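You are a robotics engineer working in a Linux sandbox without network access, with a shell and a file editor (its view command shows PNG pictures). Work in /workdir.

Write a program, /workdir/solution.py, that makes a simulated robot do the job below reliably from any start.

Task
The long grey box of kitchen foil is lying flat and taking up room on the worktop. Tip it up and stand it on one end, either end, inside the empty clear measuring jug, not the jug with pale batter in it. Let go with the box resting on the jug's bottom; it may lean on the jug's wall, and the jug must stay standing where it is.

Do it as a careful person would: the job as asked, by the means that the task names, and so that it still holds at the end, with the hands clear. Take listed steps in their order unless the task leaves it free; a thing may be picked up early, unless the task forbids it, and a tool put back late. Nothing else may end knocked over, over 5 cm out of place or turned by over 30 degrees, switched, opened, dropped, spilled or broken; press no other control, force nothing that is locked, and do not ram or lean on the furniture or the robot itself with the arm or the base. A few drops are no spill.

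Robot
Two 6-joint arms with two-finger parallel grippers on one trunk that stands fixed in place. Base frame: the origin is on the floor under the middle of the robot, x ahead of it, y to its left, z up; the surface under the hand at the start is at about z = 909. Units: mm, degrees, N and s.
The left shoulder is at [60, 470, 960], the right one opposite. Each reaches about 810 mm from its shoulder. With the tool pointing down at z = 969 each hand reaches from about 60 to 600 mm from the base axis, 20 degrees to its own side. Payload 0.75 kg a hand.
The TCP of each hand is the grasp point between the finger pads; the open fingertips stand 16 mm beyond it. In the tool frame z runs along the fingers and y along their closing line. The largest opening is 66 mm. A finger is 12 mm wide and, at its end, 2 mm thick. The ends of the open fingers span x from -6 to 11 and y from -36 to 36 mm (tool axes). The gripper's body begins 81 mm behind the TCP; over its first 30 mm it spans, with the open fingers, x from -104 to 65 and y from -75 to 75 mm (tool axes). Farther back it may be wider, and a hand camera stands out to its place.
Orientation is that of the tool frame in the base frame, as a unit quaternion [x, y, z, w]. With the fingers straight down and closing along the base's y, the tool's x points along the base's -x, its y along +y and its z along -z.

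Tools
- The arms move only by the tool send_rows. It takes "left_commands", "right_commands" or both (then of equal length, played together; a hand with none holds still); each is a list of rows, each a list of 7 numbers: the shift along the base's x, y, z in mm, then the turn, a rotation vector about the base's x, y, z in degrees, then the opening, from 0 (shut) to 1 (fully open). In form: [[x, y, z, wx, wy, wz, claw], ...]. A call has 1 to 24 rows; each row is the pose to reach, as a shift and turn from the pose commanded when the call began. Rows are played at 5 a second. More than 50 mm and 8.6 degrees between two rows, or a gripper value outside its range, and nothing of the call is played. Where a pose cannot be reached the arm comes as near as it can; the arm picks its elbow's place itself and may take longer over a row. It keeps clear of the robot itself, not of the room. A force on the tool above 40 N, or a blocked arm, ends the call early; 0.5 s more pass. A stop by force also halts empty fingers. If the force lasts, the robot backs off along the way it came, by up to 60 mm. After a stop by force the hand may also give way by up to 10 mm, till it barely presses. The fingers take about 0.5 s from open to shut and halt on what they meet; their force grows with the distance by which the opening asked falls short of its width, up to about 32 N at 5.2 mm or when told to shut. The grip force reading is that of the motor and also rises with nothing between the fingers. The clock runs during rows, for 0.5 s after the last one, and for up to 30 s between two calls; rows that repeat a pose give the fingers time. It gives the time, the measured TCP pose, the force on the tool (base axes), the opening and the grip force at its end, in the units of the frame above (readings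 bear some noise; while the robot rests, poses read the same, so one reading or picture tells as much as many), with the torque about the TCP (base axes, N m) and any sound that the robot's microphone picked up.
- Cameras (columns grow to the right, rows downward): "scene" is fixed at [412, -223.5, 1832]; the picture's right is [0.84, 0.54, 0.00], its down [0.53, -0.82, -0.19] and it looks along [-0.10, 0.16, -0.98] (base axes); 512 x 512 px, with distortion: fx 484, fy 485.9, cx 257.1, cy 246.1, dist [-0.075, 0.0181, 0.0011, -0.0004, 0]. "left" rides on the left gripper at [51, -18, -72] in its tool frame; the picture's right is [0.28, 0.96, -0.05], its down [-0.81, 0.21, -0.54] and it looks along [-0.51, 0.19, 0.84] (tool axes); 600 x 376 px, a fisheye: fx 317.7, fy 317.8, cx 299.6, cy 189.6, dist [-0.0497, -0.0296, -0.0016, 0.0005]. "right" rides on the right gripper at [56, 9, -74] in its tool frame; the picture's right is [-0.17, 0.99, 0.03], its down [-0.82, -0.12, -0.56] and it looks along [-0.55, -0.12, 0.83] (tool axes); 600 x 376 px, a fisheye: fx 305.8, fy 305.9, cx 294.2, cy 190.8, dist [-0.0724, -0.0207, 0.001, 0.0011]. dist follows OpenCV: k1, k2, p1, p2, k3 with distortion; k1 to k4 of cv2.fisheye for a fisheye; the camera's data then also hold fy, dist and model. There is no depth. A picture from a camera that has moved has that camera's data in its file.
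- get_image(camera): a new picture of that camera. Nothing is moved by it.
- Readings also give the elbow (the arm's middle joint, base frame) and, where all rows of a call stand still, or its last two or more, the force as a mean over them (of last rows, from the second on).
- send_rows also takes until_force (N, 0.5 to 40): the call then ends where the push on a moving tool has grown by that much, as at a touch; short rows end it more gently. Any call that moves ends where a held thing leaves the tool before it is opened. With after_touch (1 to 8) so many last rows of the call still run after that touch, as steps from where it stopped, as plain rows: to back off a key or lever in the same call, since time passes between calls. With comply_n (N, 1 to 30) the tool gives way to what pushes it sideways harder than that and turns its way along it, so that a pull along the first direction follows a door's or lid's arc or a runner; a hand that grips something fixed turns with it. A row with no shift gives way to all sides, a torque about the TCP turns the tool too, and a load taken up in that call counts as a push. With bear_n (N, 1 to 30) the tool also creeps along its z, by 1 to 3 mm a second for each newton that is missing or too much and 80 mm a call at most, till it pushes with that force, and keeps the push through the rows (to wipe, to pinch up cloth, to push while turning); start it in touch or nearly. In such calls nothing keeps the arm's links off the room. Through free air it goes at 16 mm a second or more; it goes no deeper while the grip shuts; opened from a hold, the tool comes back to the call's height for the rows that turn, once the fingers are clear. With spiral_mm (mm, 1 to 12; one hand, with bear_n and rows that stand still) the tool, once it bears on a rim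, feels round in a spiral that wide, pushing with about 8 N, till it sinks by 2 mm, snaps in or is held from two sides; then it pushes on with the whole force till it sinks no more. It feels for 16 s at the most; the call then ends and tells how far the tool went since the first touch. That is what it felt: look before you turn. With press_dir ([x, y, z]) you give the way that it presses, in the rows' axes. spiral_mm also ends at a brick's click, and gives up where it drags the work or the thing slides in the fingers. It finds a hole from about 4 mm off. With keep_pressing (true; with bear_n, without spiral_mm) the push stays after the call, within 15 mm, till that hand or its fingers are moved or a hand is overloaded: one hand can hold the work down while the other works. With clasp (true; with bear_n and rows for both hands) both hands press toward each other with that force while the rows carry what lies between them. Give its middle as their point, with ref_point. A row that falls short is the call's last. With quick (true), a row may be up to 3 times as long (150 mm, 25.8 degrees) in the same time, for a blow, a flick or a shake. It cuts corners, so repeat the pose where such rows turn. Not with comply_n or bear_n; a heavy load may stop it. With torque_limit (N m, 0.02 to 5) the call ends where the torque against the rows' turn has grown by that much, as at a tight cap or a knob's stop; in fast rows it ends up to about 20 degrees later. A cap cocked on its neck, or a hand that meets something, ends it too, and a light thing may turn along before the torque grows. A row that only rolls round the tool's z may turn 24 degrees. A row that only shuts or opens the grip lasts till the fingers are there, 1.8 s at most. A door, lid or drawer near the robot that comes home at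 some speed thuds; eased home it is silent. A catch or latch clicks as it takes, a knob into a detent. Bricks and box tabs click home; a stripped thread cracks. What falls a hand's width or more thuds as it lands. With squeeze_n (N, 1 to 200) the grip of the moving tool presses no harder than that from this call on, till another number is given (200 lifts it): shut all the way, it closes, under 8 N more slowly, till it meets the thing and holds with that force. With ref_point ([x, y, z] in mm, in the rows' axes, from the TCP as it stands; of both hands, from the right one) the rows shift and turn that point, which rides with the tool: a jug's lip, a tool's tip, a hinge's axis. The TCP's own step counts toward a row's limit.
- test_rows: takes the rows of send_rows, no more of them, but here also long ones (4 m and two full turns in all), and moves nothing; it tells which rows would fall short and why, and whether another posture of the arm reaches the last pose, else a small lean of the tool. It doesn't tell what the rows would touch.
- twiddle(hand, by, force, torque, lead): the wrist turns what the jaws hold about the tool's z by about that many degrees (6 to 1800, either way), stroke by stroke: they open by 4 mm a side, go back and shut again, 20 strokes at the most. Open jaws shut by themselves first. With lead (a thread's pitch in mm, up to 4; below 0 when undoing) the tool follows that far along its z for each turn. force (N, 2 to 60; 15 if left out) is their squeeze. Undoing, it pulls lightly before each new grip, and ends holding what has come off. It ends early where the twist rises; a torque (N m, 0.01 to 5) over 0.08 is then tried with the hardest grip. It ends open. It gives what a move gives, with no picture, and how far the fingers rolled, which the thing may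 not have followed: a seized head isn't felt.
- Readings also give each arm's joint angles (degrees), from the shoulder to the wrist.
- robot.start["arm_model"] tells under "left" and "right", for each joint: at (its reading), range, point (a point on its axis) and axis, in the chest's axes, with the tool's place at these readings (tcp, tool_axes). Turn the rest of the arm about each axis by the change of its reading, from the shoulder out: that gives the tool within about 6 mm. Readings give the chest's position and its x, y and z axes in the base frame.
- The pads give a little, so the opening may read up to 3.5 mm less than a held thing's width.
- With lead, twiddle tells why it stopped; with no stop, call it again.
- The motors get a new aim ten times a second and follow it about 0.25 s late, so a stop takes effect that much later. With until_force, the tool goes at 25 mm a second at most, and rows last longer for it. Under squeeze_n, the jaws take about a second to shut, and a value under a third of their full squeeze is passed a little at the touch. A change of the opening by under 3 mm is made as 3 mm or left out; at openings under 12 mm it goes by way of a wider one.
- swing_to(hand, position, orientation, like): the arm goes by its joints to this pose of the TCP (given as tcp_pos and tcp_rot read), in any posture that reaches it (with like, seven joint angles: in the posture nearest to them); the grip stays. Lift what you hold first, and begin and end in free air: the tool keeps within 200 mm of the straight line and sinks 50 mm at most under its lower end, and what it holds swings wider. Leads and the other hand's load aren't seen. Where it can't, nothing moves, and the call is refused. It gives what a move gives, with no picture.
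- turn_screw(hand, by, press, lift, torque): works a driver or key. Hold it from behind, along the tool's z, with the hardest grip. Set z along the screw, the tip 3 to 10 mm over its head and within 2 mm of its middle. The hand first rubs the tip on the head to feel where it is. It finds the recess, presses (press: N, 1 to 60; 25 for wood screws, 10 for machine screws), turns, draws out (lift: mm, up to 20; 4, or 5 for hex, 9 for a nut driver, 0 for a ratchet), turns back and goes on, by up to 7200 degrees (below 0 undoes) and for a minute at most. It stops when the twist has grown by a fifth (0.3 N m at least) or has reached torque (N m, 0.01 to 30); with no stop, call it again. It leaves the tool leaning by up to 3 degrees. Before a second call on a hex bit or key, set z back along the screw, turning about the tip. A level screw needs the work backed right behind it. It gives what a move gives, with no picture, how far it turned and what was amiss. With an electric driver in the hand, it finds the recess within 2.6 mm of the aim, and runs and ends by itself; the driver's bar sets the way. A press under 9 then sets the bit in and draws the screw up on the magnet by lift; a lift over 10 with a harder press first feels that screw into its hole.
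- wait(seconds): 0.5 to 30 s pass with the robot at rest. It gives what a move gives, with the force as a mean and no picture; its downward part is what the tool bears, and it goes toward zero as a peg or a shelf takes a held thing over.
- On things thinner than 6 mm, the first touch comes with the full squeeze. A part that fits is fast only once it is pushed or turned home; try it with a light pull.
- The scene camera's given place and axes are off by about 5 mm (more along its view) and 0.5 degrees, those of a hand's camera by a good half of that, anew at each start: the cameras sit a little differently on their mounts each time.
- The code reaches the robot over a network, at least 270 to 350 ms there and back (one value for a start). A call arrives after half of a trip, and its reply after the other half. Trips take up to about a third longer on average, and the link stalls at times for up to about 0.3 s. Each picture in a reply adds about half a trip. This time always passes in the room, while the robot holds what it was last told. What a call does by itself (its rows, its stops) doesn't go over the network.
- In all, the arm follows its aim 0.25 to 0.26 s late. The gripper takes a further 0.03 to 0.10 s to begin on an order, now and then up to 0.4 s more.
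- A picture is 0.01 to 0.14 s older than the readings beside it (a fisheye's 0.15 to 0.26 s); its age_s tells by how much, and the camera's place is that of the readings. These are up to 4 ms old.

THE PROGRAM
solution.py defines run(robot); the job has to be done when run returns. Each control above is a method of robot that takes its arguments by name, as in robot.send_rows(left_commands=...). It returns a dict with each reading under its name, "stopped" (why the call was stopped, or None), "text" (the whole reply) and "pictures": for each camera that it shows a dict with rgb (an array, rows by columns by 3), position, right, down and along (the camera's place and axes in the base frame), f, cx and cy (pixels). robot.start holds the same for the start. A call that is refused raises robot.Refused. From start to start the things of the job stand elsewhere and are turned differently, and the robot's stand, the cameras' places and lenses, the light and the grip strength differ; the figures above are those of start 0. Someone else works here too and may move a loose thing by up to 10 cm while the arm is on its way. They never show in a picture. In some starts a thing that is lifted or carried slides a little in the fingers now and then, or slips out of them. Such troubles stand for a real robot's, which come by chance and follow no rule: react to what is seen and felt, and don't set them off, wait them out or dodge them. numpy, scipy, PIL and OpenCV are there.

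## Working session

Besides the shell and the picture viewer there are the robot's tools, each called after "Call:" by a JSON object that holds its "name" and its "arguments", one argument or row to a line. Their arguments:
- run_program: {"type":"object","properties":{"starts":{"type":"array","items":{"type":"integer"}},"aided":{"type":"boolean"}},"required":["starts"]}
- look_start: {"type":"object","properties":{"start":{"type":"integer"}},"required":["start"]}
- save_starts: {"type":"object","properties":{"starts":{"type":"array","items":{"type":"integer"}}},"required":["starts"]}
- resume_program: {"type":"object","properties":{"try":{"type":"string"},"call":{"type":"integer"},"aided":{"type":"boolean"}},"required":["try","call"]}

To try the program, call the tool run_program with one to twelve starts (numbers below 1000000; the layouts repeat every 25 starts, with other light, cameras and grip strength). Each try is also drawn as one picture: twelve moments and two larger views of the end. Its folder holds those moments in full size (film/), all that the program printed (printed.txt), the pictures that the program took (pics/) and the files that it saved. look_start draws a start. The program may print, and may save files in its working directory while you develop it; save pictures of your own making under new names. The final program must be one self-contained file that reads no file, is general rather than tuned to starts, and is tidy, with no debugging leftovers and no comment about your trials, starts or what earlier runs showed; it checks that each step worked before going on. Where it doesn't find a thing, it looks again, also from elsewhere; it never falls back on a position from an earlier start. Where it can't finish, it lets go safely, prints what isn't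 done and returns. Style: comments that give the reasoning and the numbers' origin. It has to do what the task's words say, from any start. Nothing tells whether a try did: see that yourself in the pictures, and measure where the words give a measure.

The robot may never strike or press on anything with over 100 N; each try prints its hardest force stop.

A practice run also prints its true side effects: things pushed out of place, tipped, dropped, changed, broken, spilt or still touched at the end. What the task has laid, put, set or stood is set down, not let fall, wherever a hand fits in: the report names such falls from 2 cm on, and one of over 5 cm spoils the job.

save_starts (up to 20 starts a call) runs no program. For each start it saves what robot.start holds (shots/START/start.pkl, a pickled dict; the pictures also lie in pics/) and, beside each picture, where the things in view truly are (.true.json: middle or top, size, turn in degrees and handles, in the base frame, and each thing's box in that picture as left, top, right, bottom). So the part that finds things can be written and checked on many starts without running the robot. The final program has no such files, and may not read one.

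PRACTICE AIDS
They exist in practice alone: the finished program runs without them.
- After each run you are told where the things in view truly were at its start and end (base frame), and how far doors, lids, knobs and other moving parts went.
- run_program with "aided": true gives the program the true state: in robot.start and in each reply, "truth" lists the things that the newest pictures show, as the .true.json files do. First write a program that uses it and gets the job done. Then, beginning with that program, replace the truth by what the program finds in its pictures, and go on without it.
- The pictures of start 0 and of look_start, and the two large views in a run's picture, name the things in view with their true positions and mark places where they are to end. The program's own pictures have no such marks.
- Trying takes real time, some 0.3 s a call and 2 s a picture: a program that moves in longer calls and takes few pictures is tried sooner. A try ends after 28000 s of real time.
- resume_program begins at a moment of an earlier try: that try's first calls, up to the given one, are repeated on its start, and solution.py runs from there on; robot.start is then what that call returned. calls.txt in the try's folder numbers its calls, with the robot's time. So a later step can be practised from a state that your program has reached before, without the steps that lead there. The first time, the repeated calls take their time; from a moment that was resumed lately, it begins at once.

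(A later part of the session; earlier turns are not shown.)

```bash
cd /workdir && cat parts/p2_scene.py parts/p3_fit.py
```

```text
def slopes(light, blue, blur):
    """Slopes of brightness and of hue along an image's two indices, as (.., 2) each."""
    def along(order):
        # Hue is grainier than brightness, so it is smoothed more.
        return np.dstack([ndimage.gaussian_filter(light, blur, order=order),
                          ndimage.gaussian_filter(blue, blur + 0.5, order=order)])
    return along((1, 0)), along((0, 1))


def edge_field(first, second, floor):
    """Direction of the edges as cosine and sine of twice their normal's angle.

    Edges well above the floor all count as one, so a faint clear jug weighs as
    much as the bold things near it.
    """
    a, b, c = (first * first).sum(2), (second * second).sum(2), (first * second).sum(2)
    return (np.dstack([a - b, 2 * c]) / (a + b + floor ** 2)[..., None]).astype(np.float32)


def grain(first, second, where):
    """Twice the usual slope, which is that of grain; never less than a grey level gives."""
    return max(2 * np.sqrt(np.median((first ** 2 + second ** 2).sum(2)[where])), 0.005)


def box_corners(margin=0.0):
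    return lattice(*[(-1, 1)] * 3) * (np.array([BOX_LENGTH, BOX_WIDTH, BOX_WIDTH]) / 2 + margin)


def silhouette(view, points):
    """Mask of the picture's part that a convex body with these points covers."""
    pixels = view.project(points)
    pixels = np.round(pixels[pixels[:, 0] > -1e3]).astype(np.int32)
    mask = np.zeros(view.light.shape, np.uint8)
    if len(pixels):
        cv2.fillConvexPoly(mask, cv2.convexHull(pixels), 1)
    return mask > 0


# ---------------------------------------------------------------- reading the worktop

Vessel = namedtuple("Vessel", "foot cone match emptiness")


class Survey:
    """What a picture from above shows of the worktop at height z."""

    def __init__(self, view, z, area=AREA, front=None):
        self.view, self.z, self.area = view, z, area
        light, blue, green = (cv2.GaussianBlur(c, (0, 0), 1.2)
                              for c in (view.light, view.blue, view.green))
        glare = cv2.GaussianBlur(view.rgb[..., :2].max(axis=2), (0, 0), 1.2) > 246

        # Wood is the yellowest large thing in view: its colour is taken from
        # the yellower half of what is neither dark nor burnt out.
        pixels = view.project(level_grid(z, 8, area))
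        colours = sample(np.dstack([light, blue, green, glare]), pixels)[view.shows(pixels)]
        if len(colours) < 100:
            raise Trouble("the picture does not show that part of the worktop")
        colours = colours[colours[:, 0] > np.percentile(colours[:, 0], 85) - 0.6]
        if (colours[:, 3] == 0).sum() > 100:
            colours = colours[colours[:, 3] == 0]
        wood = np.median(colours[colours[:, 1] <= np.median(colours[:, 1])], axis=0)
        self.light, self.blue, self.green = light - wood[0], blue - wood[1], green - wood[2]

        # Neutral grey is 0.35 bluer than this wood, clear plastic on it up to 0.2;
        # shadows darken it by up to 0.6, the robot is darker still.
        self.dark = self.light < -0.8
        tinted = (self.blue < -0.35) | (np.abs(self.green) > 0.1)
        self.wood = (glare | (self.blue < 0.24)) & ~tinted & ~self.dark
        self.bare = self.wood & (glare | (self.blue < 0.17))
        self.grey = (np.clip((self.blue - 0.12) / 0.18, 0, 1)
                     * (~glare & ~self.dark & (np.abs(self.green) < 0.15))).astype(np.float32)
        self.front = front or self.front_edge()

    def flat(self, image, height, step):
        """An image as it maps onto a level plane; also the plane's points and which are seen."""
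        points = level_grid(self.z + height, step, self.area)
        pixels = self.view.project(points)
        return sample(image.astype(np.float32), pixels), points, self.view.shows(pixels)

    def front_edge(self):
        """The worktop's edge toward the robot, as (inward normal, distance from the origin).

        It is the line with the most wood just beyond it and the least just before it.
        """
        wood, points, seen = self.flat(self.bare * np.clip(1 + 2 * self.light, 0, 1), 0, 5.0)
        best = (-1, None)
        for normal in heading(np.arange(-20, 20.1, 1.0)):
            band = np.clip(points[seen] @ normal / 5, 0, 199).astype(int)
            share = np.bincount(band, wood[seen], 200) / (np.bincount(band, minlength=200) + 5)
            for k in range(40, 100):
                rise = share[k:k + 6].mean() - share[k - 6:k].mean()
                best = max(best, (rise, (normal, 5.0 * k)), key=lambda pair: pair[0])
        return best[1]

    def inset(self, points):
        """How far points lie inside the worktop's front edge."""
        return points @ self.front[0] - self.front[1]

    def lying_box(self):
        """Pose of the best grey bar of the box's size, and its contrast (0 to 1).

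        The box's frame has its origin in the middle and x along the length.
        """
        step = 4.0
        grey, points, seen = self.flat(self.grey, BOX_WIDTH, step)
        grey *= seen
        on_top = self.inset(points) > 0
        x, y = np.meshgrid(*[np.arange(-38, 39) * step] * 2, indexing="ij")
        best = (-1, None, None)
        for yaw in np.arange(0, 180, 4.0):
            c, s, _ = heading(yaw)
            outside = np.maximum(np.abs(x * c + y * s) - BOX_LENGTH / 2,
                                 np.abs(y * c - x * s) - BOX_WIDTH / 2)
            face, border = np.clip(0.5 - outside / step, 0, 1), (outside > 2) & (outside < 28)
            kernel = (face / face.sum() - border / border.sum()).astype(np.float32)
            match = cv2.filter2D(grey, -1, kernel, borderType=cv2.BORDER_CONSTANT) * on_top
            if match.max() > best[0]:
                best = (match.max(), points[np.unravel_index(match.argmax(), match.shape)], yaw)
        contrast, top, yaw = best
        return pose(top - UP * BOX_WIDTH / 2, turn(UP * yaw)), contrast

    def ring_match(self, radius, height, step):
        """For each place: how well the edges follow a level circle about it (at most 1)."""
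        image, _, seen = self.flat(np.dstack([self.view.light, self.view.blue]), height, step)
        first, second = slopes(image[..., 0], image[..., 1], 0.8)
        clear = self.flat(ndimage.binary_erosion(self.wood, iterations=3, border_value=1), height, step)[0]
        field = edge_field(first, second, grain(first, second, seen & (clear > 0.5)))
        field *= (seen * clear)[..., None]       # the outlines of opaque things don't count
        half = int(radius / step) + 4
        x, y = np.meshgrid(*[np.arange(-half, half + 1) * step] * 2, indexing="ij")
        ring = np.exp(-0.5 * ((np.hypot(x, y) - radius) / 1.5) ** 2)
        ring /= ring.sum()
        angle = 2 * np.arctan2(y, x)

        def summed(values, kernel):
            return cv2.filter2D(values.astype(np.float32), -1, kernel, borderType=cv2.BORDER_CONSTANT)
        match = (summed(field[..., 0], ring * np.cos(angle))
                 + summed(field[..., 1], ring * np.sin(angle)))
        # A ring cut by the picture's edge is judged by its visible part, with some doubt.
        return match / np.sqrt(np.maximum(summed(seen, ring), 0.4))

    @cached_property
    def vessels(self):
        """The clear vessels: rim and foot circles on one axis, with wood showing through."""
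        step = 2.0
        wood, points, seen = self.flat(self.wood, 30, step)
        through = (ndimage.uniform_filter(wood * seen, 22)
                   / np.maximum(ndimage.uniform_filter(seen * 1.0, 22), 0.05))
        possible = (through > 0.7) & (self.inset(points) > 0)
        rim, foot = self.ring_match(JUG.rim, JUG.height, step), self.ring_match(JUG.foot, 0, step)
        batter = self.ring_match(BATTER.rim, BATTER.height, step)
        rings = np.array([[rim, np.maximum(foot, batter)],
                          [self.ring_match(TUMBLER.rim, TUMBLER.height, step),
                           self.ring_match(TUMBLER.foot, 5, step)]])
        # One good circle alone may be a plate or a bowl, so the weaker one counts more.
        matches = (0.7 * rings.min(axis=1) + 0.3 * rings.max(axis=1)) * possible
        matches[1] -= 0.04                       # small circles match more often by chance
        found = []
        while matches.max() > 0.2 and len(found) < 5:
            kind, i, j = np.unravel_index(matches.argmax(), matches.shape)
            cone, place = (JUG, TUMBLER)[kind], np.array([*points[i, j, :2], self.z])
            emptiness = foot[i, j] - batter[i, j] + 4 * self.floor_tint(place)
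            found.append(Vessel(place, cone, matches[kind, i, j], emptiness))
            gap = np.linalg.norm(points[..., :2] - place[:2], axis=-1) - cone.rim
            matches[0][gap < JUG.foot], matches[1][gap < TUMBLER.rim + 20] = 0, 0
        return found

    def empty_jug(self):
        """Foot of the empty jug, or None.  The batter jug has a third circle and a yellower inside."""
        jugs = [(v.match + v.emptiness + self.wall_match(v.foot), v.foot) for v in self.vessels
                if v.cone is JUG and v.match > 0.35 and v.emptiness > 0.2]
        merit, foot = max(jugs, key=lambda pair: pair[0], default=(0, None))
        return foot if merit > 1.0 else None

    def wall_match(self, foot):
        """Correlation with an empty jug's look: dimmed wherever the view passes its wall."""
        circle = heading(np.arange(0, 360, 10.0))
        floor, mouth = foot + circle * JUG.foot, foot + circle * JUG.rim + UP * JUG.height
        whole = silhouette(self.view, np.concatenate([floor, mouth]))
        wall = whole & ~(silhouette(self.view, floor) & silhouette(self.view, mouth))
        near = ndimage.binary_dilation(whole, iterations=4) & self.wood
        if (wall & near).sum() < 50:
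            return 0.0
        return -np.corrcoef(self.light[near], wall[near])[0, 1]

    def floor_tint(self, foot):
        """Hue of a vessel's inside against the wood round it: clear +0.05, batter -0.04."""
        def hue(radii):
            rings = heading(np.arange(0, 360, 10.0)) * np.array(radii)[:, None, None]
            pixels = self.view.project(foot + UP * 20 + rings)
            values = sample(self.blue / 2 - self.green, pixels)[self.view.shows(pixels)]
            return np.median(values) if len(values) else 0.0
        return hue([10, 20, 30]) - hue([85, 95, 105])

    def heights(self, step, box=None):
        """How high things may stand at each place of the grid, the foil box left out.

        One picture tells no heights, so they go by kind: vessels have their own,
        small things (fruit, spoon, stock cubes) get 55 mm, larger ones 130 mm,
        and what lies outside the picture is taken to be as high as a jug.
        """
        things = ~self.wood
        if box is not None:
            # The box's shadow and its glossy sides are left out with it.
            things &= ~silhouette(self.view, carry(box, box_corners(margin=9)))
        things, points, seen = self.flat(things, 25, step)
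        worktop = self.inset(points) > 20
        things = (things > 0.5) & seen & worktop
        labels, _ = ndimage.label(ndimage.binary_opening(things))
        across = step * np.sqrt(np.bincount(labels.ravel()))
        heights = np.where(across < 95, 55.0, 130.0)[labels] * (labels > 0)
        heights[~seen & worktop] = JUG.height
        for vessel in self.vessels:
            inside = np.linalg.norm(points[..., :2] - vessel.foot[:2], axis=-1) < vessel.cone.rim + 3
            heights[inside] = np.maximum(heights[inside], vessel.cone.height + 6)
        return heights


# ---------------------------------------------------------------- fitting outlines to pictures

# An outline is an array (2, n, 3): points on a thing's edges, and points 1 mm farther along them.

def line_outline(a, b, spacing):
    count = max(2, int(np.linalg.norm(b - a) / spacing))
    points = a + (b - a) * (np.arange(count)[:, None] + 0.5) / count
    return np.stack([points, points + unit(b - a)])


def box_outline(box, eye, only=None):
    """The box's edges that show from the eye, or just those of the face with the normal 'only'."""
    half = np.array([BOX_LENGTH, BOX_WIDTH, BOX_WIDTH]) / 2
    eye = carry(np.linalg.inv(box), eye[None])[0]
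    lines = []
    for along in range(3):
        others = [k for k in range(3) if k != along]
        for signs in product((-1, 1), repeat=2):
            normals = np.eye(3)[others] * np.array(signs)[:, None]
            wanted = normals @ eye > half[others] if only is None else normals @ only > 0.5
            if wanted.any():
                middle, reach = normals.sum(axis=0) * half, np.eye(3)[along] * half
                lines.append(line_outline(middle - reach, middle + reach, 2.5 if along else 5))
    return np.concatenate(lines, axis=1)


def jug_outline(eye):
    """Rim, foot and flanks of a jug that stands at the origin, as they show from the eye."""
    angles = np.arange(0, 360, 6.0)
    lines = []
    for radius, height in ((JUG.foot, 1.0), (JUG.rim, JUG.height)):
        points = heading(angles) * radius + UP * height
        lines.append(np.stack([points, points + heading(angles + 90)]))
    # A flank is where the line of sight touches the cone, continued up to the eye's height.
    radius = JUG.foot + (JUG.rim - JUG.foot) * eye[2] / JUG.height
    aside = np.degrees(np.arccos(min(1, radius / np.hypot(*eye[:2]))))
    for way in heading(bearing(eye) + np.array([-aside, aside])):
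        lines.append(line_outline(way * (JUG.foot + 0.5), way * (JUG.rim + 1) + UP * JUG.height, 4))
    return np.concatenate(lines, axis=1)


class Edges:
    """The edges of a picture, for finding and fitting the outline of a known thing."""

    def __init__(self, view):
        self.view = view
        self.down, self.right = slopes(view.light, view.blue, 1.0)
        self.grain = grain(self.down, self.right, view.light > np.median(view.light))
        self.field = edge_field(self.right, self.down, self.grain)

    def trace(self, outline, poses):
        """Pixels of an outline and its normals there."""
        pixels, ahead = (self.view.project(carry(poses, points)) for points in outline)
        along = unit(ahead - pixels + 1e-9)
        return pixels, np.stack([along[..., 1], -along[..., 0]], axis=-1)

    def match(self, outline, poses, blur=0.0):
        """How well the outline lies on edges (at most 1) in each of a stack of poses."""
        field = cv2.GaussianBlur(self.field, (0, 0), blur) if blur else self.field
        matches = []
        for part in np.array_split(poses, 1 + len(poses) // 1000):
            pixels, normal = self.trace(outline, part)
            x, y, found = normal[..., 0], normal[..., 1], sample(field, pixels)
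            agree = found[..., 0] * (x * x - y * y) + found[..., 1] * 2 * x * y
            seen = self.view.shows(pixels)
            matches.append((agree * seen).sum(axis=1) / np.maximum(seen.sum(axis=1), 0.5 * x.shape[1]))
        return np.concatenate(matches)

    def offsets(self, pixels, normal, reach):
        """For each pixel, how far along its normal the best near edge lies, and how clear it is."""
        steps = np.arange(-reach, reach + 0.1, 0.25)
        line = pixels[:, None] + steps[:, None] * normal[:, None]
        side = normal[:, None, ::-1] * (1, -1)
        rise = sum(sample(self.right, line + k * side) * normal[:, None, :1]
                   + sample(self.down, line + k * side) * normal[:, None, 1:] for k in (-2, 0, 2))
        rise = np.linalg.norm(rise, axis=-1) / 3
        peak = np.zeros(rise.shape, bool)
        peak[:, 1:-1] = (rise[:, 1:-1] >= rise[:, :-2]) & (rise[:, 1:-1] > rise[:, 2:])
        clear = peak * rise / (rise + 1.5 * self.grain) * (rise > 0.6 * self.grain)
        best = (clear * np.exp(-0.5 * (steps / reach) ** 2)).argmax(axis=1)
        return steps[best], clear[np.arange(len(best)), best] * self.view.shows(pixels)

    def fit(self, outline, place, spread, x, reaches=(8, 6, 4, 3, 2.5, 2.5)):
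        """Tune the numbers x, each about zero with the given spread, till place(x) lies on edges."""
        x, spread = np.array(x, float), np.array(spread, float)
        for reach in reaches:
            pixels, normal = self.trace(outline, place(x))
            offset, clear = self.offsets(pixels, normal, reach)
            nudged = np.array([place(x + nudge) for nudge in np.diag(spread) * 1e-3])
            moved = self.view.project(carry(nudged, outline[0])) - pixels
            slope = np.where(np.abs(moved).max(axis=(0, 2)) < 10, (moved * normal).sum(axis=-1), 0).T * 1e3
            step = np.zeros(len(x))
            for slack in (reach, reach / 2, reach / 4, reach / 4):
                # Points count less the farther they lie from what the others agree on.
                weight = 0.3 * clear / (1 + ((offset - slope @ step) / slack) ** 2) ** 2
                step = np.linalg.solve((slope.T * weight) @ slope + np.eye(len(x)),
                                       (slope.T * weight) @ offset - x / spread)
            x += step * spread
        return x

    def find(self, outline, place, spread, guesses, blur, tries=6):
        """Fit from the best few of many guesses; returns the best numbers and their match."""
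        def doubt(x):
            return 0.004 * ((x / spread) ** 2).sum(axis=-1)
        poses = place(guesses)
        merit = self.match(outline, poses, blur) - 0.5 * doubt(guesses)
        marks = self.view.project(carry(poses, outline[0, ::16]))
        fits = []
        for _ in range(tries):
            k = merit.argmax()
            fits.append(self.fit(outline, place, spread, guesses[k], np.array([2.5, 2, 1.5, 1.2, 1.2]) * blur))
            away = np.linalg.norm(marks - marks[k], axis=-1)[:, self.view.shows(marks[k])]
            merit[away.max(axis=1, initial=0) < 3 * blur] = -1
        fits = np.array(fits)
        matches = self.match(outline, place(fits))
        best = (matches - doubt(fits)).argmax()
        return fits[best], matches[best]


def nudge(x):
    """The small motion (or stack of them) given by a shift and a rotation vector."""
    return pose(x[..., :3], turn(x[..., 3:6]))


def stretch(share):
    """Lengthens the box by a share, as a factor to its pose."""
    return np.eye(4) + np.asarray(share)[..., None, None] * np.diag([1.0, 0, 0, 0])


def fit_lying_box(view, z, near, front):
    """Pose and length of the box that lies near a place, from a hand camera; None if not there.

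    The pose carries the same error as the readings of that hand, which is what a grasp needs.
    """
    area = (near[0] - 260, near[0] + 260, near[1] - 260, near[1] + 260)
    rough, contrast = Survey(view, z, area, front).lying_box()
    edges, outline = Edges(view), box_outline(rough, view.eye, only=UP)

    def place(x):
        # Shift and turn on the worktop, height, the error of the camera's tilt, length.
        zero = np.zeros(x.shape[:-1] + (1,))
        tilt = about(view.eye, np.concatenate([x[..., 4:6], zero], axis=-1))
        # A change of height slides the box along the line of sight, so it stays put in the picture.
        sight = (view.eye - rough[:3, 3]) / (view.eye - rough[:3, 3])[2]
        shift = np.concatenate([x[..., :2], zero], axis=-1) + x[..., 3:4] * sight
        return pose(rough[:3, 3] + shift, tilt[..., :3, :3] @ turn(x[..., 2:3] * UP) @ rough[:3, :3]) @ stretch(x[..., 6])
    spread = np.array([20, 20, 5, 10, 3.5, 3.5, 0.015])
    along, across = rough[:2, 0], rough[:2, 1]
    guesses = lattice(np.arange(-16, 17, 2), np.arange(-4, 5, 2), (-2, 0, 2), np.arange(-16, 17, 8), (0,), (-5, -2.5, 0, 2.5, 5), (0,))
    guesses[:, :2] = guesses[:, :2] @ [along, across]
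    guesses[:, 4:6] = guesses[:, 4:6] @ [along, across]
    x, match = edges.find(outline, place, spread, guesses, blur=3)
    return place(x) @ stretch(-x[6] / (1 + x[6])), BOX_LENGTH * (1 + x[6]), contrast, match
```

```bash
cd /workdir && cat dev.py kin.py expbase.py show.py t6.py; ls runs* tries* 2>/dev/null | head -50
```

```text
import glob,json,pickle,os,time,sys
for f in sorted(glob.glob('/workdir/parts/p*.py')): exec(compile(open(f).read(),f,'exec'))
np.set_printoptions(precision=1,suppress=True,linewidth=200)
SH=sorted(map(int,os.listdir('/workdir/shots')))
def shot(s):
    d=pickle.load(open(f'/workdir/shots/{s}/start.pkl','rb'));T={}
    for k in [k for k in SH if k%25==s%25]:
      for c in ('scene','left','right'):
        for t in json.load(open(f'/workdir/shots/{k}/pics/000_{c}.true.json'))['things']:
            n=t['name'] if 'centre' in t else 'goal'
            if n in T and T[n].get('centre')!=t.get('centre') and 'orange' in n: n+='2'
            T.setdefault(n,t)
    return d,T
def axis_of(t):
    c=np.array(t['centre']);c[2]=t['foot_top_z'][0]
    return c-heading(float(t['yaw']))*14.5 if 'jug' in t['name'] else c
def tile(ims,cols,name='a'):
    h=max(i.shape[0] for i in ims);w=max(i.shape[1] for i in ims);W=np.zeros((h*((len(ims)+cols-1)//cols),w*cols,3),np.uint8)
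    for k,i in enumerate(ims):
        if i.ndim==2:i=np.dstack([i]*3)
        W[k//cols*h:k//cols*h+i.shape[0],k%cols*w:k%cols*w+i.shape[1]]=np.clip(i,0,255)
    cv2.imwrite(f'/workdir/pics/{name}.png',W[...,::-1])
def log(r):
    L=pickle.load(open(f'/workdir/runs/{r}/log.pkl','rb'));return L[0] if isinstance(L,tuple) else L
def tr(rep,name='kitchen foil box',key='centre'):
    return next((t for t in rep['truth'] if t['name']==name and key in t),None)
def tool(rep,side='right'): return pose(rep[side+'_tcp_pos'],Rotation.from_quat(rep[side+'_tcp_rot']).as_matrix())
def draw(v,items,im=None):
    im=np.ascontiguousarray(v.rgb).astype(np.uint8) if im is None else im
    for P,col in items:
        for p in v.project(P):
            if p[0]>-1e3:cv2.circle(im,(int(round(p[0])),int(round(p[1]))),1,col,-1)
    return im
import numpy as np
from scipy.spatial.transform import Rotation as Rot
def turn(v): return Rot.from_rotvec(v).as_matrix()
class Chain:
    def __init__(s,start,side):
        m=start['arm_model'][side]
        s.live=[i for i,a in enumerate(m['axis']) if np.any(a)]
        C=np.array(start['chest axes']).T;o=np.array(start['chest position'])
        s.at=np.array(m['at'])[s.live];s.range=np.array(m['range'])[s.live]
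        s.pt=np.array(m['point'])[s.live]@C.T+o;s.ax=np.array(m['axis'])[s.live]@C.T
        s.ax/=np.linalg.norm(s.ax,axis=1)[:,None]
        s.tcp=C@m['tcp']+o;s.R=Rot.from_matrix(C@np.array(m['tool_axes']).T).as_matrix()
    def fk(s,q,jac=False):
        R=np.eye(3);t=np.zeros(3);P=[];A=[]
        for a,p,d in zip(s.ax,s.pt,np.radians(q-s.at)):
            P.append(R@p+t);A.append(R@a)
            Q=turn(a*d);t=t+R@(p-Q@p);R=R@Q
        p=R@s.tcp+t
        if jac:
            P=np.array(P);A=np.array(A)
            return p,R@s.R,np.vstack([np.cross(A,p-P).T,200*A.T])
        return p,R@s.R
    def ik(s,p,R,q):
        q=np.array(q,float)
        for _ in range(50):
            a,A,J=s.fk(q,True);e=np.r_[p-a,200*Rot.from_matrix(R@A.T).as_rotvec()]
            if np.linalg.norm(e)<.05:break
            q+=np.degrees(np.linalg.solve(J.T@J+100*np.eye(6),J.T@e)).clip(-15,15)
        return q
import numpy as np
from scipy.spatial.transform import Rotation as Rot
def turn(v): return Rot.from_rotvec(v).as_matrix()
class Chain:
    def __init__(s,start,side):
        m=start['arm_model'][side]
        s.live=[i for i,a in enumerate(m['axis']) if np.any(a)]
        C=np.array(start['chest axes']).T;o=np.array(start['chest position'])
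        s.at=np.array(m['at'])[s.live];s.range=np.array(m['range'])[s.live]
        s.pt=np.array(m['point'])[s.live]@C.T+o;s.ax=np.array(m['axis'])[s.live]@C.T
        s.ax/=np.linalg.norm(s.ax,axis=1)[:,None]
        s.tcp=C@m['tcp']+o;s.R=Rot.from_matrix(C@np.array(m['tool_axes']).T).as_matrix()
    def fk(s,q,jac=False):
        R=np.eye(3);t=np.zeros(3);P=[];A=[]
        for a,p,d in zip(s.ax,s.pt,np.radians(q-s.at)):
            P.append(R@p+t);A.append(R@a)
            Q=turn(a*d);t=t+R@(p-Q@p);R=R@Q
        p=R@s.tcp+t
        if jac:
            P=np.array(P);A=np.array(A)
            return p,R@s.R,np.vstack([np.cross(A,p-P).T,200*A.T])
        return p,R@s.R
    def ik(s,p,R,q):
        q=np.array(q,float)
        for _ in range(50):
            a,A,J=s.fk(q,True);e=np.r_[p-a,200*Rot.from_matrix(R@A.T).as_rotvec()]
            if np.linalg.norm(e)<.05:break
            q+=np.degrees(np.linalg.solve(J.T@J+100*np.eye(6),J.T@e)).clip(-15,15)
        return q
import pickle
np.set_printoptions(precision=1,suppress=True,linewidth=200)
def unit(v): v=np.asarray(v,float); return v/np.linalg.norm(v)
LOG=[];JL=[];Z=np.array([0,0,1.])
class Arm:
    def __init__(s,robot,side):
        s.r=robot;s.side=side;s.C=Chain(robot.start,side);s.take(robot.start);s.cp=s.p.copy();s.cR=s.R.copy();s.claw=1.0
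        c=robot.start['pictures'][side];s.camR=s.R.T@np.column_stack([c['right'],c['down'],c['along']]);s.camp=s.R.T@(c['position']-s.p)
        s.cR=np.diag([-1.,1,-1])
    def take(s,rep):
        s.rep=rep;s.p=np.array(rep[s.side+'_tcp_pos']);s.R=Rot.from_quat(rep[s.side+'_tcp_rot']).as_matrix();s.q=np.array(rep[s.side+'_joint angles'])[s.C.live]
    def path(s,poses,mm=35,deg=7,hold=0,**kw):
        seq=[];p,R=s.cp,s.cR
        for q,Q in poses:
            w=Rot.from_matrix(Q@R.T).as_rotvec()
            n=max(1,int(np.ceil(max(np.linalg.norm(q-p)/mm,np.degrees(np.linalg.norm(w))/deg))))
            seq+=[(p+(q-p)*k/n,Rot.from_rotvec(w*k/n).as_matrix()@R) for k in range(1,n+1)]
            p,R=q,Q
        seq+=[seq[-1]]*hold
        while seq:
            part,seq=seq[:24],seq[24:]
            rows=[[*map(float,q-s.cp),*map(float,Rot.from_matrix(Q@s.cR.T).as_rotvec(degrees=True)),s.claw] for q,Q in part]
            q0=s.q
            rep=s.r.send_rows(**{s.side+'_commands':rows},**kw);s.take(rep)
            s.cp,s.cR=part[-1]
            qc=s.C.ik(s.cp,s.cR,s.q)
            JL.append((s.side,q0,s.q,qc,s.cp,s.p,rep[s.side+'_ft_force'],rep[s.side+'_moment']))
            print(s.side[0],s.cp,'err',(s.p-s.cp),'dq',s.q-q0,'q-qc',s.q-qc,'F',rep[s.side+'_ft_force'],'w',rep[s.side+'_grip_width'],rep['stopped'],rep['time'])
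            if 'sound' in rep['text'] or 'hear' in rep['text']: print(rep['text'])
            if rep['stopped']:
                print(rep['text']); s.cp=s.p.copy();s.cR=s.R.copy();break
        return rep
    def settle(s,p,R,n=3):
        for _ in range(n):
            e=p-s.p;w=Rot.from_matrix(R@s.R.T).as_rotvec()
            if np.linalg.norm(e)<3 and np.linalg.norm(w)<.012:break
            s.path([(s.cp+e,turn(w)@s.cR)],hold=1)
    def aim(s,eye,at):
        a=unit(at-eye);r=unit(np.cross(Z,a));Rc=np.column_stack([r,np.cross(a,r),a]);R=Rot.from_matrix(Rc@s.camR.T).as_matrix()
        return eye-R@s.camp,R
def look(robot,tag,cams=('scene','right')):
    T=[]
    for c in cams:
        rep=robot.get_image(camera=c);LOG.append((tag,c,rep,{k:v for k,v in ARMS[0].rep.items() if k not in('pictures','truth')}));T+=rep['truth']
    b=[t for t in T if t['name']=='kitchen foil box'];j=[t for t in T if t['name']=='measuring jug' and 'top' in t]
    print('LOOK',tag,b[-1:],j[-1:])
    return (b or [None])[-1],(j or [None])[-1]
ARMS=[]
def run(robot):
    try: go(robot)
    finally: pickle.dump((LOG,JL),open('log.pkl','wb'));print(' '*3000)
import sys,pickle,numpy as np
from PIL import Image
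# show.py cols scale run:tag:cam ...
cols=int(sys.argv[1]);sc=float(sys.argv[2]);ims=[]
for a in sys.argv[3:]:
    r,t,c=a.split(':')
    L=pickle.load(open(f'runs/{r}/log.pkl','rb'))[0]
    for e in L:
        if e[0]==t and e[1]==c:
            i=Image.fromarray(e[2]['pictures'][c]['rgb']);ims.append(i.resize((int(i.width*sc),int(i.height*sc)),Image.LANCZOS))
w=max(i.width for i in ims);h=max(i.height for i in ims)
W=Image.new('RGB',(w*cols,h*((len(ims)+cols-1)//cols)))
for k,i in enumerate(ims):W.paste(i,((k%cols)*w,(k//cols)*h))
W.save('pics/a.png')
from dev import *
ims=[]
for r in ['002_start0']+['003_start%d'%k for k in range(1,7)]+['004_start2','004_start13']:
    d,T=shot(int(r.split('start')[1]));S=Survey(View(d['pictures']['scene']),910.)
    for e in log(r):
        if e[0] in('high','hover') and e[1]=='right':
            v=View(e[2]['pictures']['right']);b=tr(e[2]);t0=time.time()
            B,L,c,m=fit_lying_box(v,910.,np.array(b['centre']),S.front)
            Bt=pose(b['centre'],turn(UP*b['yaw']));g=np.array([[70,0,0.]])
            print(r,e[0],'err at grip',(carry(B,g)-carry(Bt,g))[0],'rot',turn_of(B[:3,:3]@Bt[:3,:3].T),'L %.1f c %.2f m %.2f t %.1f'%(L,c,m,time.time()-t0))
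            ims.append(cv2.resize(draw(v,[(carry(B@stretch(L/240-1),box_outline(B,v.eye,UP)[0]),(255,0,0))])[:,150:450],None,fx=.9,fy=.9,interpolation=cv2.INTER_AREA))
tile(ims,6)
runs:
002_start0
003_start1
003_start2
003_start3
003_start4
003_start5
003_start6
004_start13
004_start2
```

```bash
cd /workdir && cat solution.py | sed -n '/^def go/,$p'; ls runs/003_start1; cat runs/003_start1/printed.txt | cut -c1-220 | head -60; python show.py 3 1 003_start1:start:left 003_start1:before:left 003_start1:over:left 003_start1:hover:right 003_start1:shut:right 003_start1:over:right 003_start1:start:scene 003_start1:90:scene 003_start1:back:scene
```

```text
def go(robot):
    A=Arm(robot,'right');L=Arm(robot,'left');ARMS[:]=[A,L]
    box,jug=look(robot,'start',('scene',))
    J=np.array(jug['top'])
    print('TEST',robot.test_rows(left_commands=[[0,0,35*k,0,0,0,1] for k in range(1,6)]))
    print('TEST',robot.test_rows(left_commands=[[0,0,0,0,0,0,1]]))
    rep=L.path([(L.cp+Z*140,L.cR),(L.cp+Z*30,L.cR)]);print('TXT',short(rep))
    def swing(A,q):
        p,R=A.C.fk(np.array(q,float));rep=robot.swing_to(hand=A.side,position=list(map(float,p)),orientation=list(map(float,Rot.from_matrix(R).as_quat())),like=list(map(float,np.insert(q,2,0))))
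        A.take(rep);A.cp,A.cR=p,R;print('TXT',short(rep),A.q-q)
    def joint(A,q,**kw): A.path([A.C.fk(np.array(q,float))],hold=1,**kw)
    def view(az,dist=310,h=290):
        az=np.radians(az);return L.aim(J+np.array([np.cos(az)*dist,np.sin(az)*dist,h]),J+Z*205)
    L.cp=L.p.copy();L.path([view(130)],hold=1)
    for q in ([30,10,75,0,90,100],[40,0,85,70,35,100],[46,25,45,55,32,125]):
        q=np.array(q,float);swing(A,q)
        for s in (4,-4,4,-4): print('CAL',s,end=' ');joint(A,q+s)
        for s in np.arange(-3,1.1,1): print('REV',s,end=' ');joint(A,q+s)
    # side views of the gripper
    R1=np.column_stack([Z,np.cross([0,1,0],Z),[0,1,0]]);p=np.array([450,0,1270.])
    A.path([(p,R1)],hold=1)
    L.path([L.aim(np.array([230,10,1240.]),np.array([450,-70,1260.]))],hold=1);look(robot,'side',('left','scene'))
    L.cp=L.p.copy();L.cR=L.R.copy();L.path([view(130)],hold=1)
    swing(A,np.array([30,10,75,0,90,100.]))
    def frame(box):
        c=np.array(box['centre']);y=np.radians(box['yaw']);u=np.array([np.cos(y),np.sin(y),0])
        if u[1]<0:u=-u
        return c,u,np.column_stack([u,np.cross(-Z,u),-Z]),c+u*70+Z*8
    c,u,R0,g=frame(box)
    A.path([(g+Z*70,R0)],hold=1);box,_=look(robot,'hover',('right',));c,u,R0,g=frame(box)
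    A.settle(g+Z*60,R0)
    A.path([(A.cp+g-A.p,A.cR)],mm=12,hold=1);A.settle(g,R0)
    A.claw=0
    rep=A.path([(A.cp,A.cR)],hold=2,squeeze_n=200);look(robot,'shut',('right',))
    A.path([(A.cp+Z*40,A.cR)],hold=3);look(robot,'lift32',('right',))
    for f in (20,15,10,6):
        rep=A.path([(A.cp,A.cR)],hold=15,squeeze_n=f);look(robot,'lift%d'%f,('right',));print(rep['right_finger_force'])
    A.path([(A.cp-Z*40,A.cR)],hold=3);A.claw=1;A.path([(A.cp,A.cR)],hold=3);A.path([(A.cp+Z*60,A.cR)],hold=3)
calls.txt
film
film.png
log.pkl
pics
printed.txt
solution.py
LOOK start [{'name': 'kitchen foil box', 'centre': [491.0, -300.0, 937.0], 'size': [240.0, 45.0, 45.0], 'yaw': 85.0, 'tilt': 0, 'foot_top_z': [914.0, 959.0]}] [{'name': 'measuring jug', 'top': [492.0, -9.0, 918.0], 'size
l [ 349.2  165.4 1189.8] err [-0.4  2.1  4.4] dq [ 46.5  -8.6   2.   -0.2 -35.4 -20. ] q-qc [-0.2 -0.2 -0.6  0.1  0.7  0.4] F [0.5, 0.3, 7.1] w 66.1 None 4.2
r [ 497.5 -225.3 1120. ] err [-15.9  -3.   -1.6] dq [ -6.9  50.  -76.6  -0.5  26.6  80.5] q-qc [ 0.8  3.3 -1.4 -0.5  5.6 -6.9] F [-5.6, -2.5, -1.1] w 66.1 None 7.9
LOOK high [{'name': 'kitchen foil box', 'centre': [491.0, -300.0, 937.0], 'size': [240.0, 45.0, 45.0], 'yaw': 85.0, 'tilt': 0, 'foot_top_z': [914.0, 959.0]}] [{'name': 'measuring jug', 'top': [492.0, -9.0, 918.0], 'size'
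r [ 497.5 -225.3 1030. ] err [-17.3  -5.1 -22.2] dq [ -0.2 -12.8  45.5   0.2 -29.9   0.3] q-qc [ 0.6 -2.   7.6 -0.3 -2.  -6.6] F [3.6, 2.9, -4.7] w 66.1 None 11.2
r [ 514.9 -220.2 1042.2] err [-19.1  -4.7 -12.2] dq [-0.3  0.2 -4.6  0.1 -0.6  6.8] q-qc [ 0.7 -3.9  8.8 -0.2 -2.7 -6.5] F [-12.9, -6.7, -8.3] w 66.1 None 12.7
r [ 516.6 -220.6 1032.2] err [-19.4  -5.2  -2.4] dq [-0.3  0.1 -0.2  0.2  0.   0. ] q-qc [ 0.6 -5.3  9.3 -0.2 -3.3 -6.4] F [-13.9, -6.8, -3.9] w 66.1 None 14.0
r [ 516.9 -220.  1022.4] err [-18.8  -5.5  -4. ] dq [ 0.   1.7 -0.5  0.   0.7  0. ] q-qc [ 0.6 -5.   9.3 -0.3 -3.3 -6.2] F [-23.5, -12.7, -10.3] w 66.1 None 15.2
LOOK hover [{'name': 'kitchen foil box', 'centre': [491.0, -300.0, 937.0], 'size': [240.0, 45.0, 45.0], 'yaw': 85.0, 'tilt': 0, 'foot_top_z': [914.0, 959.0]}] [{'name': 'measuring jug', 'top': [492.0, -9.0, 918.0], 'size
r [ 516.4 -219.8 1004. ] err [-16.4  -4.7   0.1] dq [ 0.  -0.2  3.   0.  -3.3  0. ] q-qc [ 0.6 -4.   6.7 -0.4 -2.  -6.1] F [5.5, 3.2, 6.6] w 66.1 None 17.1
r [ 513.9 -220.6  999.9] err [-16.3  -4.5  -7.3] dq [ 0.   0.   2.3  0.1 -1.5 -0.4] q-qc [ 0.6 -3.3  7.  -0.4 -2.3 -6.3] F [8.1, 5.7, 5.0] w 66.1 None 18.3
r [ 513.9 -220.8 1007.3] err [-17.2  -4.5 -12.9] dq [ 0.   0.  -0.4  0.1  0.5  0.2] q-qc [ 0.6 -2.9  7.4 -0.2 -2.5 -6.3] F [4.0, 3.3, -0.7] w 66.1 None 19.6
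r [ 514.7 -220.8  952.9] err [-17.3  -4.7  -3.1] dq [ 0.  -0.3  9.   0.  -9.8  0. ] q-qc [ 0.6 -3.3  6.1 -0.2 -1.9 -6.2] F [8.5, 5.5, 6.8] w 66.1 None 21.6
r [ 514.8 -220.6  943.1] err [-17.7  -4.8   1.8] dq [ 0.   0.   1.  -0.1 -1.1  0. ] q-qc [ 0.6 -3.8  6.2 -0.2 -1.9 -6.2] F [3.4, 2.4, 9.1] w 66.1 None 22.9
r [ 515.3 -220.5  938.2] err [-17.7  -5.1   6.5] dq [ 0.   0.   0.   0.  -0.3  0.1] q-qc [ 0.6 -4.5  6.4 -0.2 -2.2 -5.9] F [-1.8, 0.8, 10.5] w 66.1 None 24.1
r [ 515.2 -220.1  933.5] err [-17.4  -5.5  11.2] dq [ 0.   0.   0.  -0.1  0.1  0. ] q-qc [ 0.6 -5.2  6.8 -0.3 -2.5 -5.9] F [-17.8, -7.2, 7.6] w 66.1 None 25.4
LOOK down [{'name': 'kitchen foil box', 'centre': [491.0, -300.0, 937.0], 'size': [240.0, 45.0, 45.0], 'yaw': 85.0, 'tilt': 0, 'foot_top_z': [914.0, 959.0]}] [{'name': 'measuring jug', 'top': [492.0, -9.0, 918.0], 'size'
r [ 515.2 -220.1  933.5] err [-17.2  -5.6  11.1] dq [ 0.   0.  -0.1  0.   0.   0. ] q-qc [ 0.6 -5.2  6.7 -0.3 -2.5 -5.9] F [-18.8, -8.8, 7.2] w 44.3 None 28.4
LOOK shut [{'name': 'kitchen foil box', 'centre': [491.0, -300.0, 937.0], 'size': [240.0, 45.0, 45.0], 'yaw': 86.0, 'tilt': 0, 'foot_top_z': [914.0, 959.0]}] [{'name': 'measuring jug', 'top': [492.0, -9.0, 918.0], 'size'
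r [ 488.7 -325.9 1144. ] err [-15.8  -5.   -1.7] dq [-37.8 -19.3  29.7  87.9  12.1 -59.6] q-qc [-1.  -3.   3.8 -1.3  0.3 -7.2] F [3.1, 0.7, 4.4] w 43.7 None 33.8
LOOK 90 [{'name': 'kitchen foil box', 'centre': [488.0, -333.0, 1069.0], 'size': [240.0, 45.0, 45.0], 'yaw': 173.0, 'tilt': 90, 'foot_top_z': [947.0, 1191.0]}] [{'name': 'measuring jug', 'top': [492.0, -9.0, 918.0], 'siz
r [ 432.5 -135.7 1284. ] err [ -5.8  -1.4 -23.2] dq [ 37.  -18.3  -1.7  -4.2 -56.2  25.8] q-qc [ 0.3 -1.2  3.8 -1.5 -0.3 -5.5] F [0.8, -2.2, -9.9] w 43.7 None 37.8
r [ 438.3 -134.4 1307.2] err [-12.5  -3.1 -12.7] dq [ 0.   0.  -4.   0.6 -0.1  6.1] q-qc [ 0.5 -2.5  3.7 -2.3 -0.3 -5.1] F [-10.0, -2.9, -10.2] w 43.7 None 39.1
r [ 445.1 -132.6 1296.7] err [-16.1  -4.1  -2. ] dq [-0.1  0.5 -0.1  2.   0.  -1.2] q-qc [ 0.7 -3.1  3.4 -1.  -0.7 -6.1] F [-0.9, 1.7, 2.7] w 43.7 None 40.4
r [ 448.6 -131.7 1286. ] err [-16.8  -3.9   0.9] dq [-0.1  0.5  0.1 -1.5  0.1  0.9] q-qc [ 0.8 -3.2  3.1 -1.3 -0.9 -5.9] F [-0.1, 2.3, 4.7] w 43.7 None 41.6
LOOK before [{'name': 'kitchen foil box', 'centre': [438.0, -135.0, 1208.0], 'size': [240.0, 45.0, 45.0], 'yaw': -73.0, 'tilt': 92, 'foot_top_z': [1087.0, 1330.0]}] [{'name': 'measuring jug', 'top': [492.0, -9.0, 918.0],
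r [ 508.1   -4.9 1286. ] err [-14.   -4.5 -11.9] dq [ 10.5  25.  -31.1 -16.8  -8.2  18. ] q-qc [ 0.6 -3.8  6.8  1.  -0.9 -8.8] F [-16.2, -14.0, -9.9] w 43.7 None 45.1
r [ 506.    -4.5 1295.9] err [-13.   -4.1 -11.4] dq [ 0.2  0.2 -1.6 -0.4  0.   0.8] q-qc [ 0.7 -3.6  6.5  0.7 -0.7 -8.2] F [-17.5, -13.5, -9.7] w 43.7 None 46.4
LOOK over [{'name': 'kitchen foil box', 'centre': [498.0, -7.0, 1203.0], 'size': [240.0, 45.0, 45.0], 'yaw': -65.0, 'tilt': 92, 'foot_top_z': [1082.0, 1325.0]}] [{'name': 'measuring jug', 'top': [492.0, -9.0, 918.0], 'si
ERR [5.1 1.7 0. ]
r [ 498.4   -7.1 1295.4] err [ -5.6   1.1 -23.5] dq [ 0.3  0.   2.   1.6 -0.8 -2. ] q-qc [ 0.6 -1.5  5.1  0.4 -0.5 -7.9] F [17.2, 11.1, 6.3] w 43.7 None 49.2
r [ 490.9  -12.2 1307.5] err [ -2.2   3.5 -29. ] dq [ 0.  -1.   0.6  0.1 -0.1  0. ] q-qc [ 0.5 -0.9  4.8  0.2 -0.5 -7.7] F [21.4, 13.8, 6.6] w 43.7 None 50.5
r [ 487.6  -14.7 1313. ] err [ -3.1   4.4 -27.8] dq [ 0.3 -0.9  0.4 -0.4 -0.6  0.2] q-qc [ 0.7 -1.   4.9 -0.1 -1.  -7.6] F [20.6, 13.4, 5.2] w 43.7 None 51.7
r [ 488.5  -15.5 1291.8] err [ -5.6   6.2 -28.7] dq [ 0.  -0.6  5.1  9.1 -0.5 -9.8] q-qc [ 1.1 -0.7  4.6  0.5 -0.9 -8. ] F [18.6, 14.9, 4.7] w 43.7 None 53.0
r [ 491.   -17.4 1272.7] err [ -7.    5.6 -28.8] dq [-0.3 -0.5  4.3  7.3 -0.4 -8.3] q-qc [ 1.  -0.6  4.4  0.2 -0.6 -7.5] F [18.8, 14.7, 2.8] w 43.7 None 54.2
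r [ 492.4  -16.7 1252.8] err [ -5.5   2.7 -28.6] dq [  0.   -0.2   4.3   9.3  -1.  -10.2] q-qc [ 0.9 -0.7  4.7  1.5 -1.1 -8.8] F [17.6, 14.1, 3.0] w 43.7 None 55.5
r [ 490.9  -13.9 1232.6] err [ -5.5  -0.5 -24.9] dq [ 0.  -0.1  3.2  6.6  0.4 -7.4] q-qc [ 0.8 -1.2  4.6  1.5 -1.7 -8.7] F [15.1, 12.3, 1.8] w 43.7 None 56.8
LOOK half [{'name': 'kitchen foil box', 'centre': [492.0, -16.0, 1115.0], 'size': [240.0, 45.0, 45.0], 'yaw': -44.0, 'tilt': 91, 'foot_top_z': [994.0, 1236.0]}] [{'name': 'measuring jug', 'top': [492.0, -9.0, 918.0], 'si
r [ 490.8  -10.6 1208.9] err [-10.   -3.4 -12.8] dq [ 0.   0.   2.9  7.2  2.  -7.9] q-qc [ 0.7 -2.1  4.4  1.8 -1.2 -8.9] F [7.8, 7.2, 3.5] w 43.7 None 59.1
r [ 495.4   -7.8 1176.8] err [-15.4  -5.   -3.3] dq [ 0.   0.8  2.9  5.2  1.5 -6.6] q-qc [ 0.7 -3.   4.5  1.3 -0.6 -8.8] F [1.4, 3.6, 5.2] w 43.7 None 60.3
r [ 500.8   -6.2 1147.3] err [-15.   -5.2  -3.5] dq [ 0.   2.   2.2  6.1  0.8 -6.3] q-qc [ 0.7 -3.   4.4  1.4 -0.6 -8.6] F [2.0, 2.7, 5.5] w 43.7 None 61.6
r [ 500.4   -5.9 1127.5] err [-16.5  -6.9   7.1] dq [ 0.   0.4  2.1  5.4  2.1 -6.1] q-qc [ 0.7 -3.6  4.2  2.  -0.3 -8.8] F [1.6, 3.6, 9.3] w 43.7 None 62.9
r [ 501.9   -4.3 1096.9] err [-20.6  -7.7  37.3] dq [ 0.2  0.5  1.1  4.9  2.8 -5.5] q-qc [ 0.9 -5.3  3.4  3.5  0.8 -9.9] F [0.1, 2.4, 19.5] w 43.7 None 64.1
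r [ 501.9   -4.3 1086.9] err [-22.1  -7.2  47. ] dq [ 0.1  0.1  0.5  1.5  1.1 -1.7] q-qc [ 1.  -6.   3.1  3.1  0.9 -9.4] F [3.5, 4.5, 24.9] w 43.7 None 65.4
LOOK in [{'name': 'kitchen foil box', 'centre': [488.0, -14.0, 1039.0], 'size': [240.0, 45.0, 45.0], 'yaw': -28.0, 'tilt': 90, 'foot_top_z': [918.0, 1159.0]}] [{'name': 'measuring jug', 'top': [492.0, -9.0, 918.0], 'size
r [ 501.9   -4.3 1086.9] err [-17.2  -4.3   1.1] dq [-0.1  3.   1.4 -0.6 -0.7  0. ] q-qc [ 0.9 -3.   4.5  2.5  0.2 -9.4] F [1.9, 2.3, 5.6] w 65.9 None 68.6
r [ 446.6 -121.9 1136.9] err [-11.1  -2.6 -16. ] dq [ -9.8 -21.4  22.4 -11.4   6.5   8.9] q-qc [ 0.7 -1.3  3.5  0.8 -0.8 -7.9] F [13.3, 10.2, -1.0] w 65.9 None 70.7
LOOK back [{'name': 'kitchen foil box', 'centre': [488.0, -14.0, 1038.0], 'size': [240.0, 45.0, 45.0], 'yaw': 125.0, 'tilt': 90, 'foot_top_z': [918.0, 1158.0]}] [{'name': 'measuring jug', 'top': [492.0, -9.0, 918.0], 'si
                                                                                                                                                                                                                            
```

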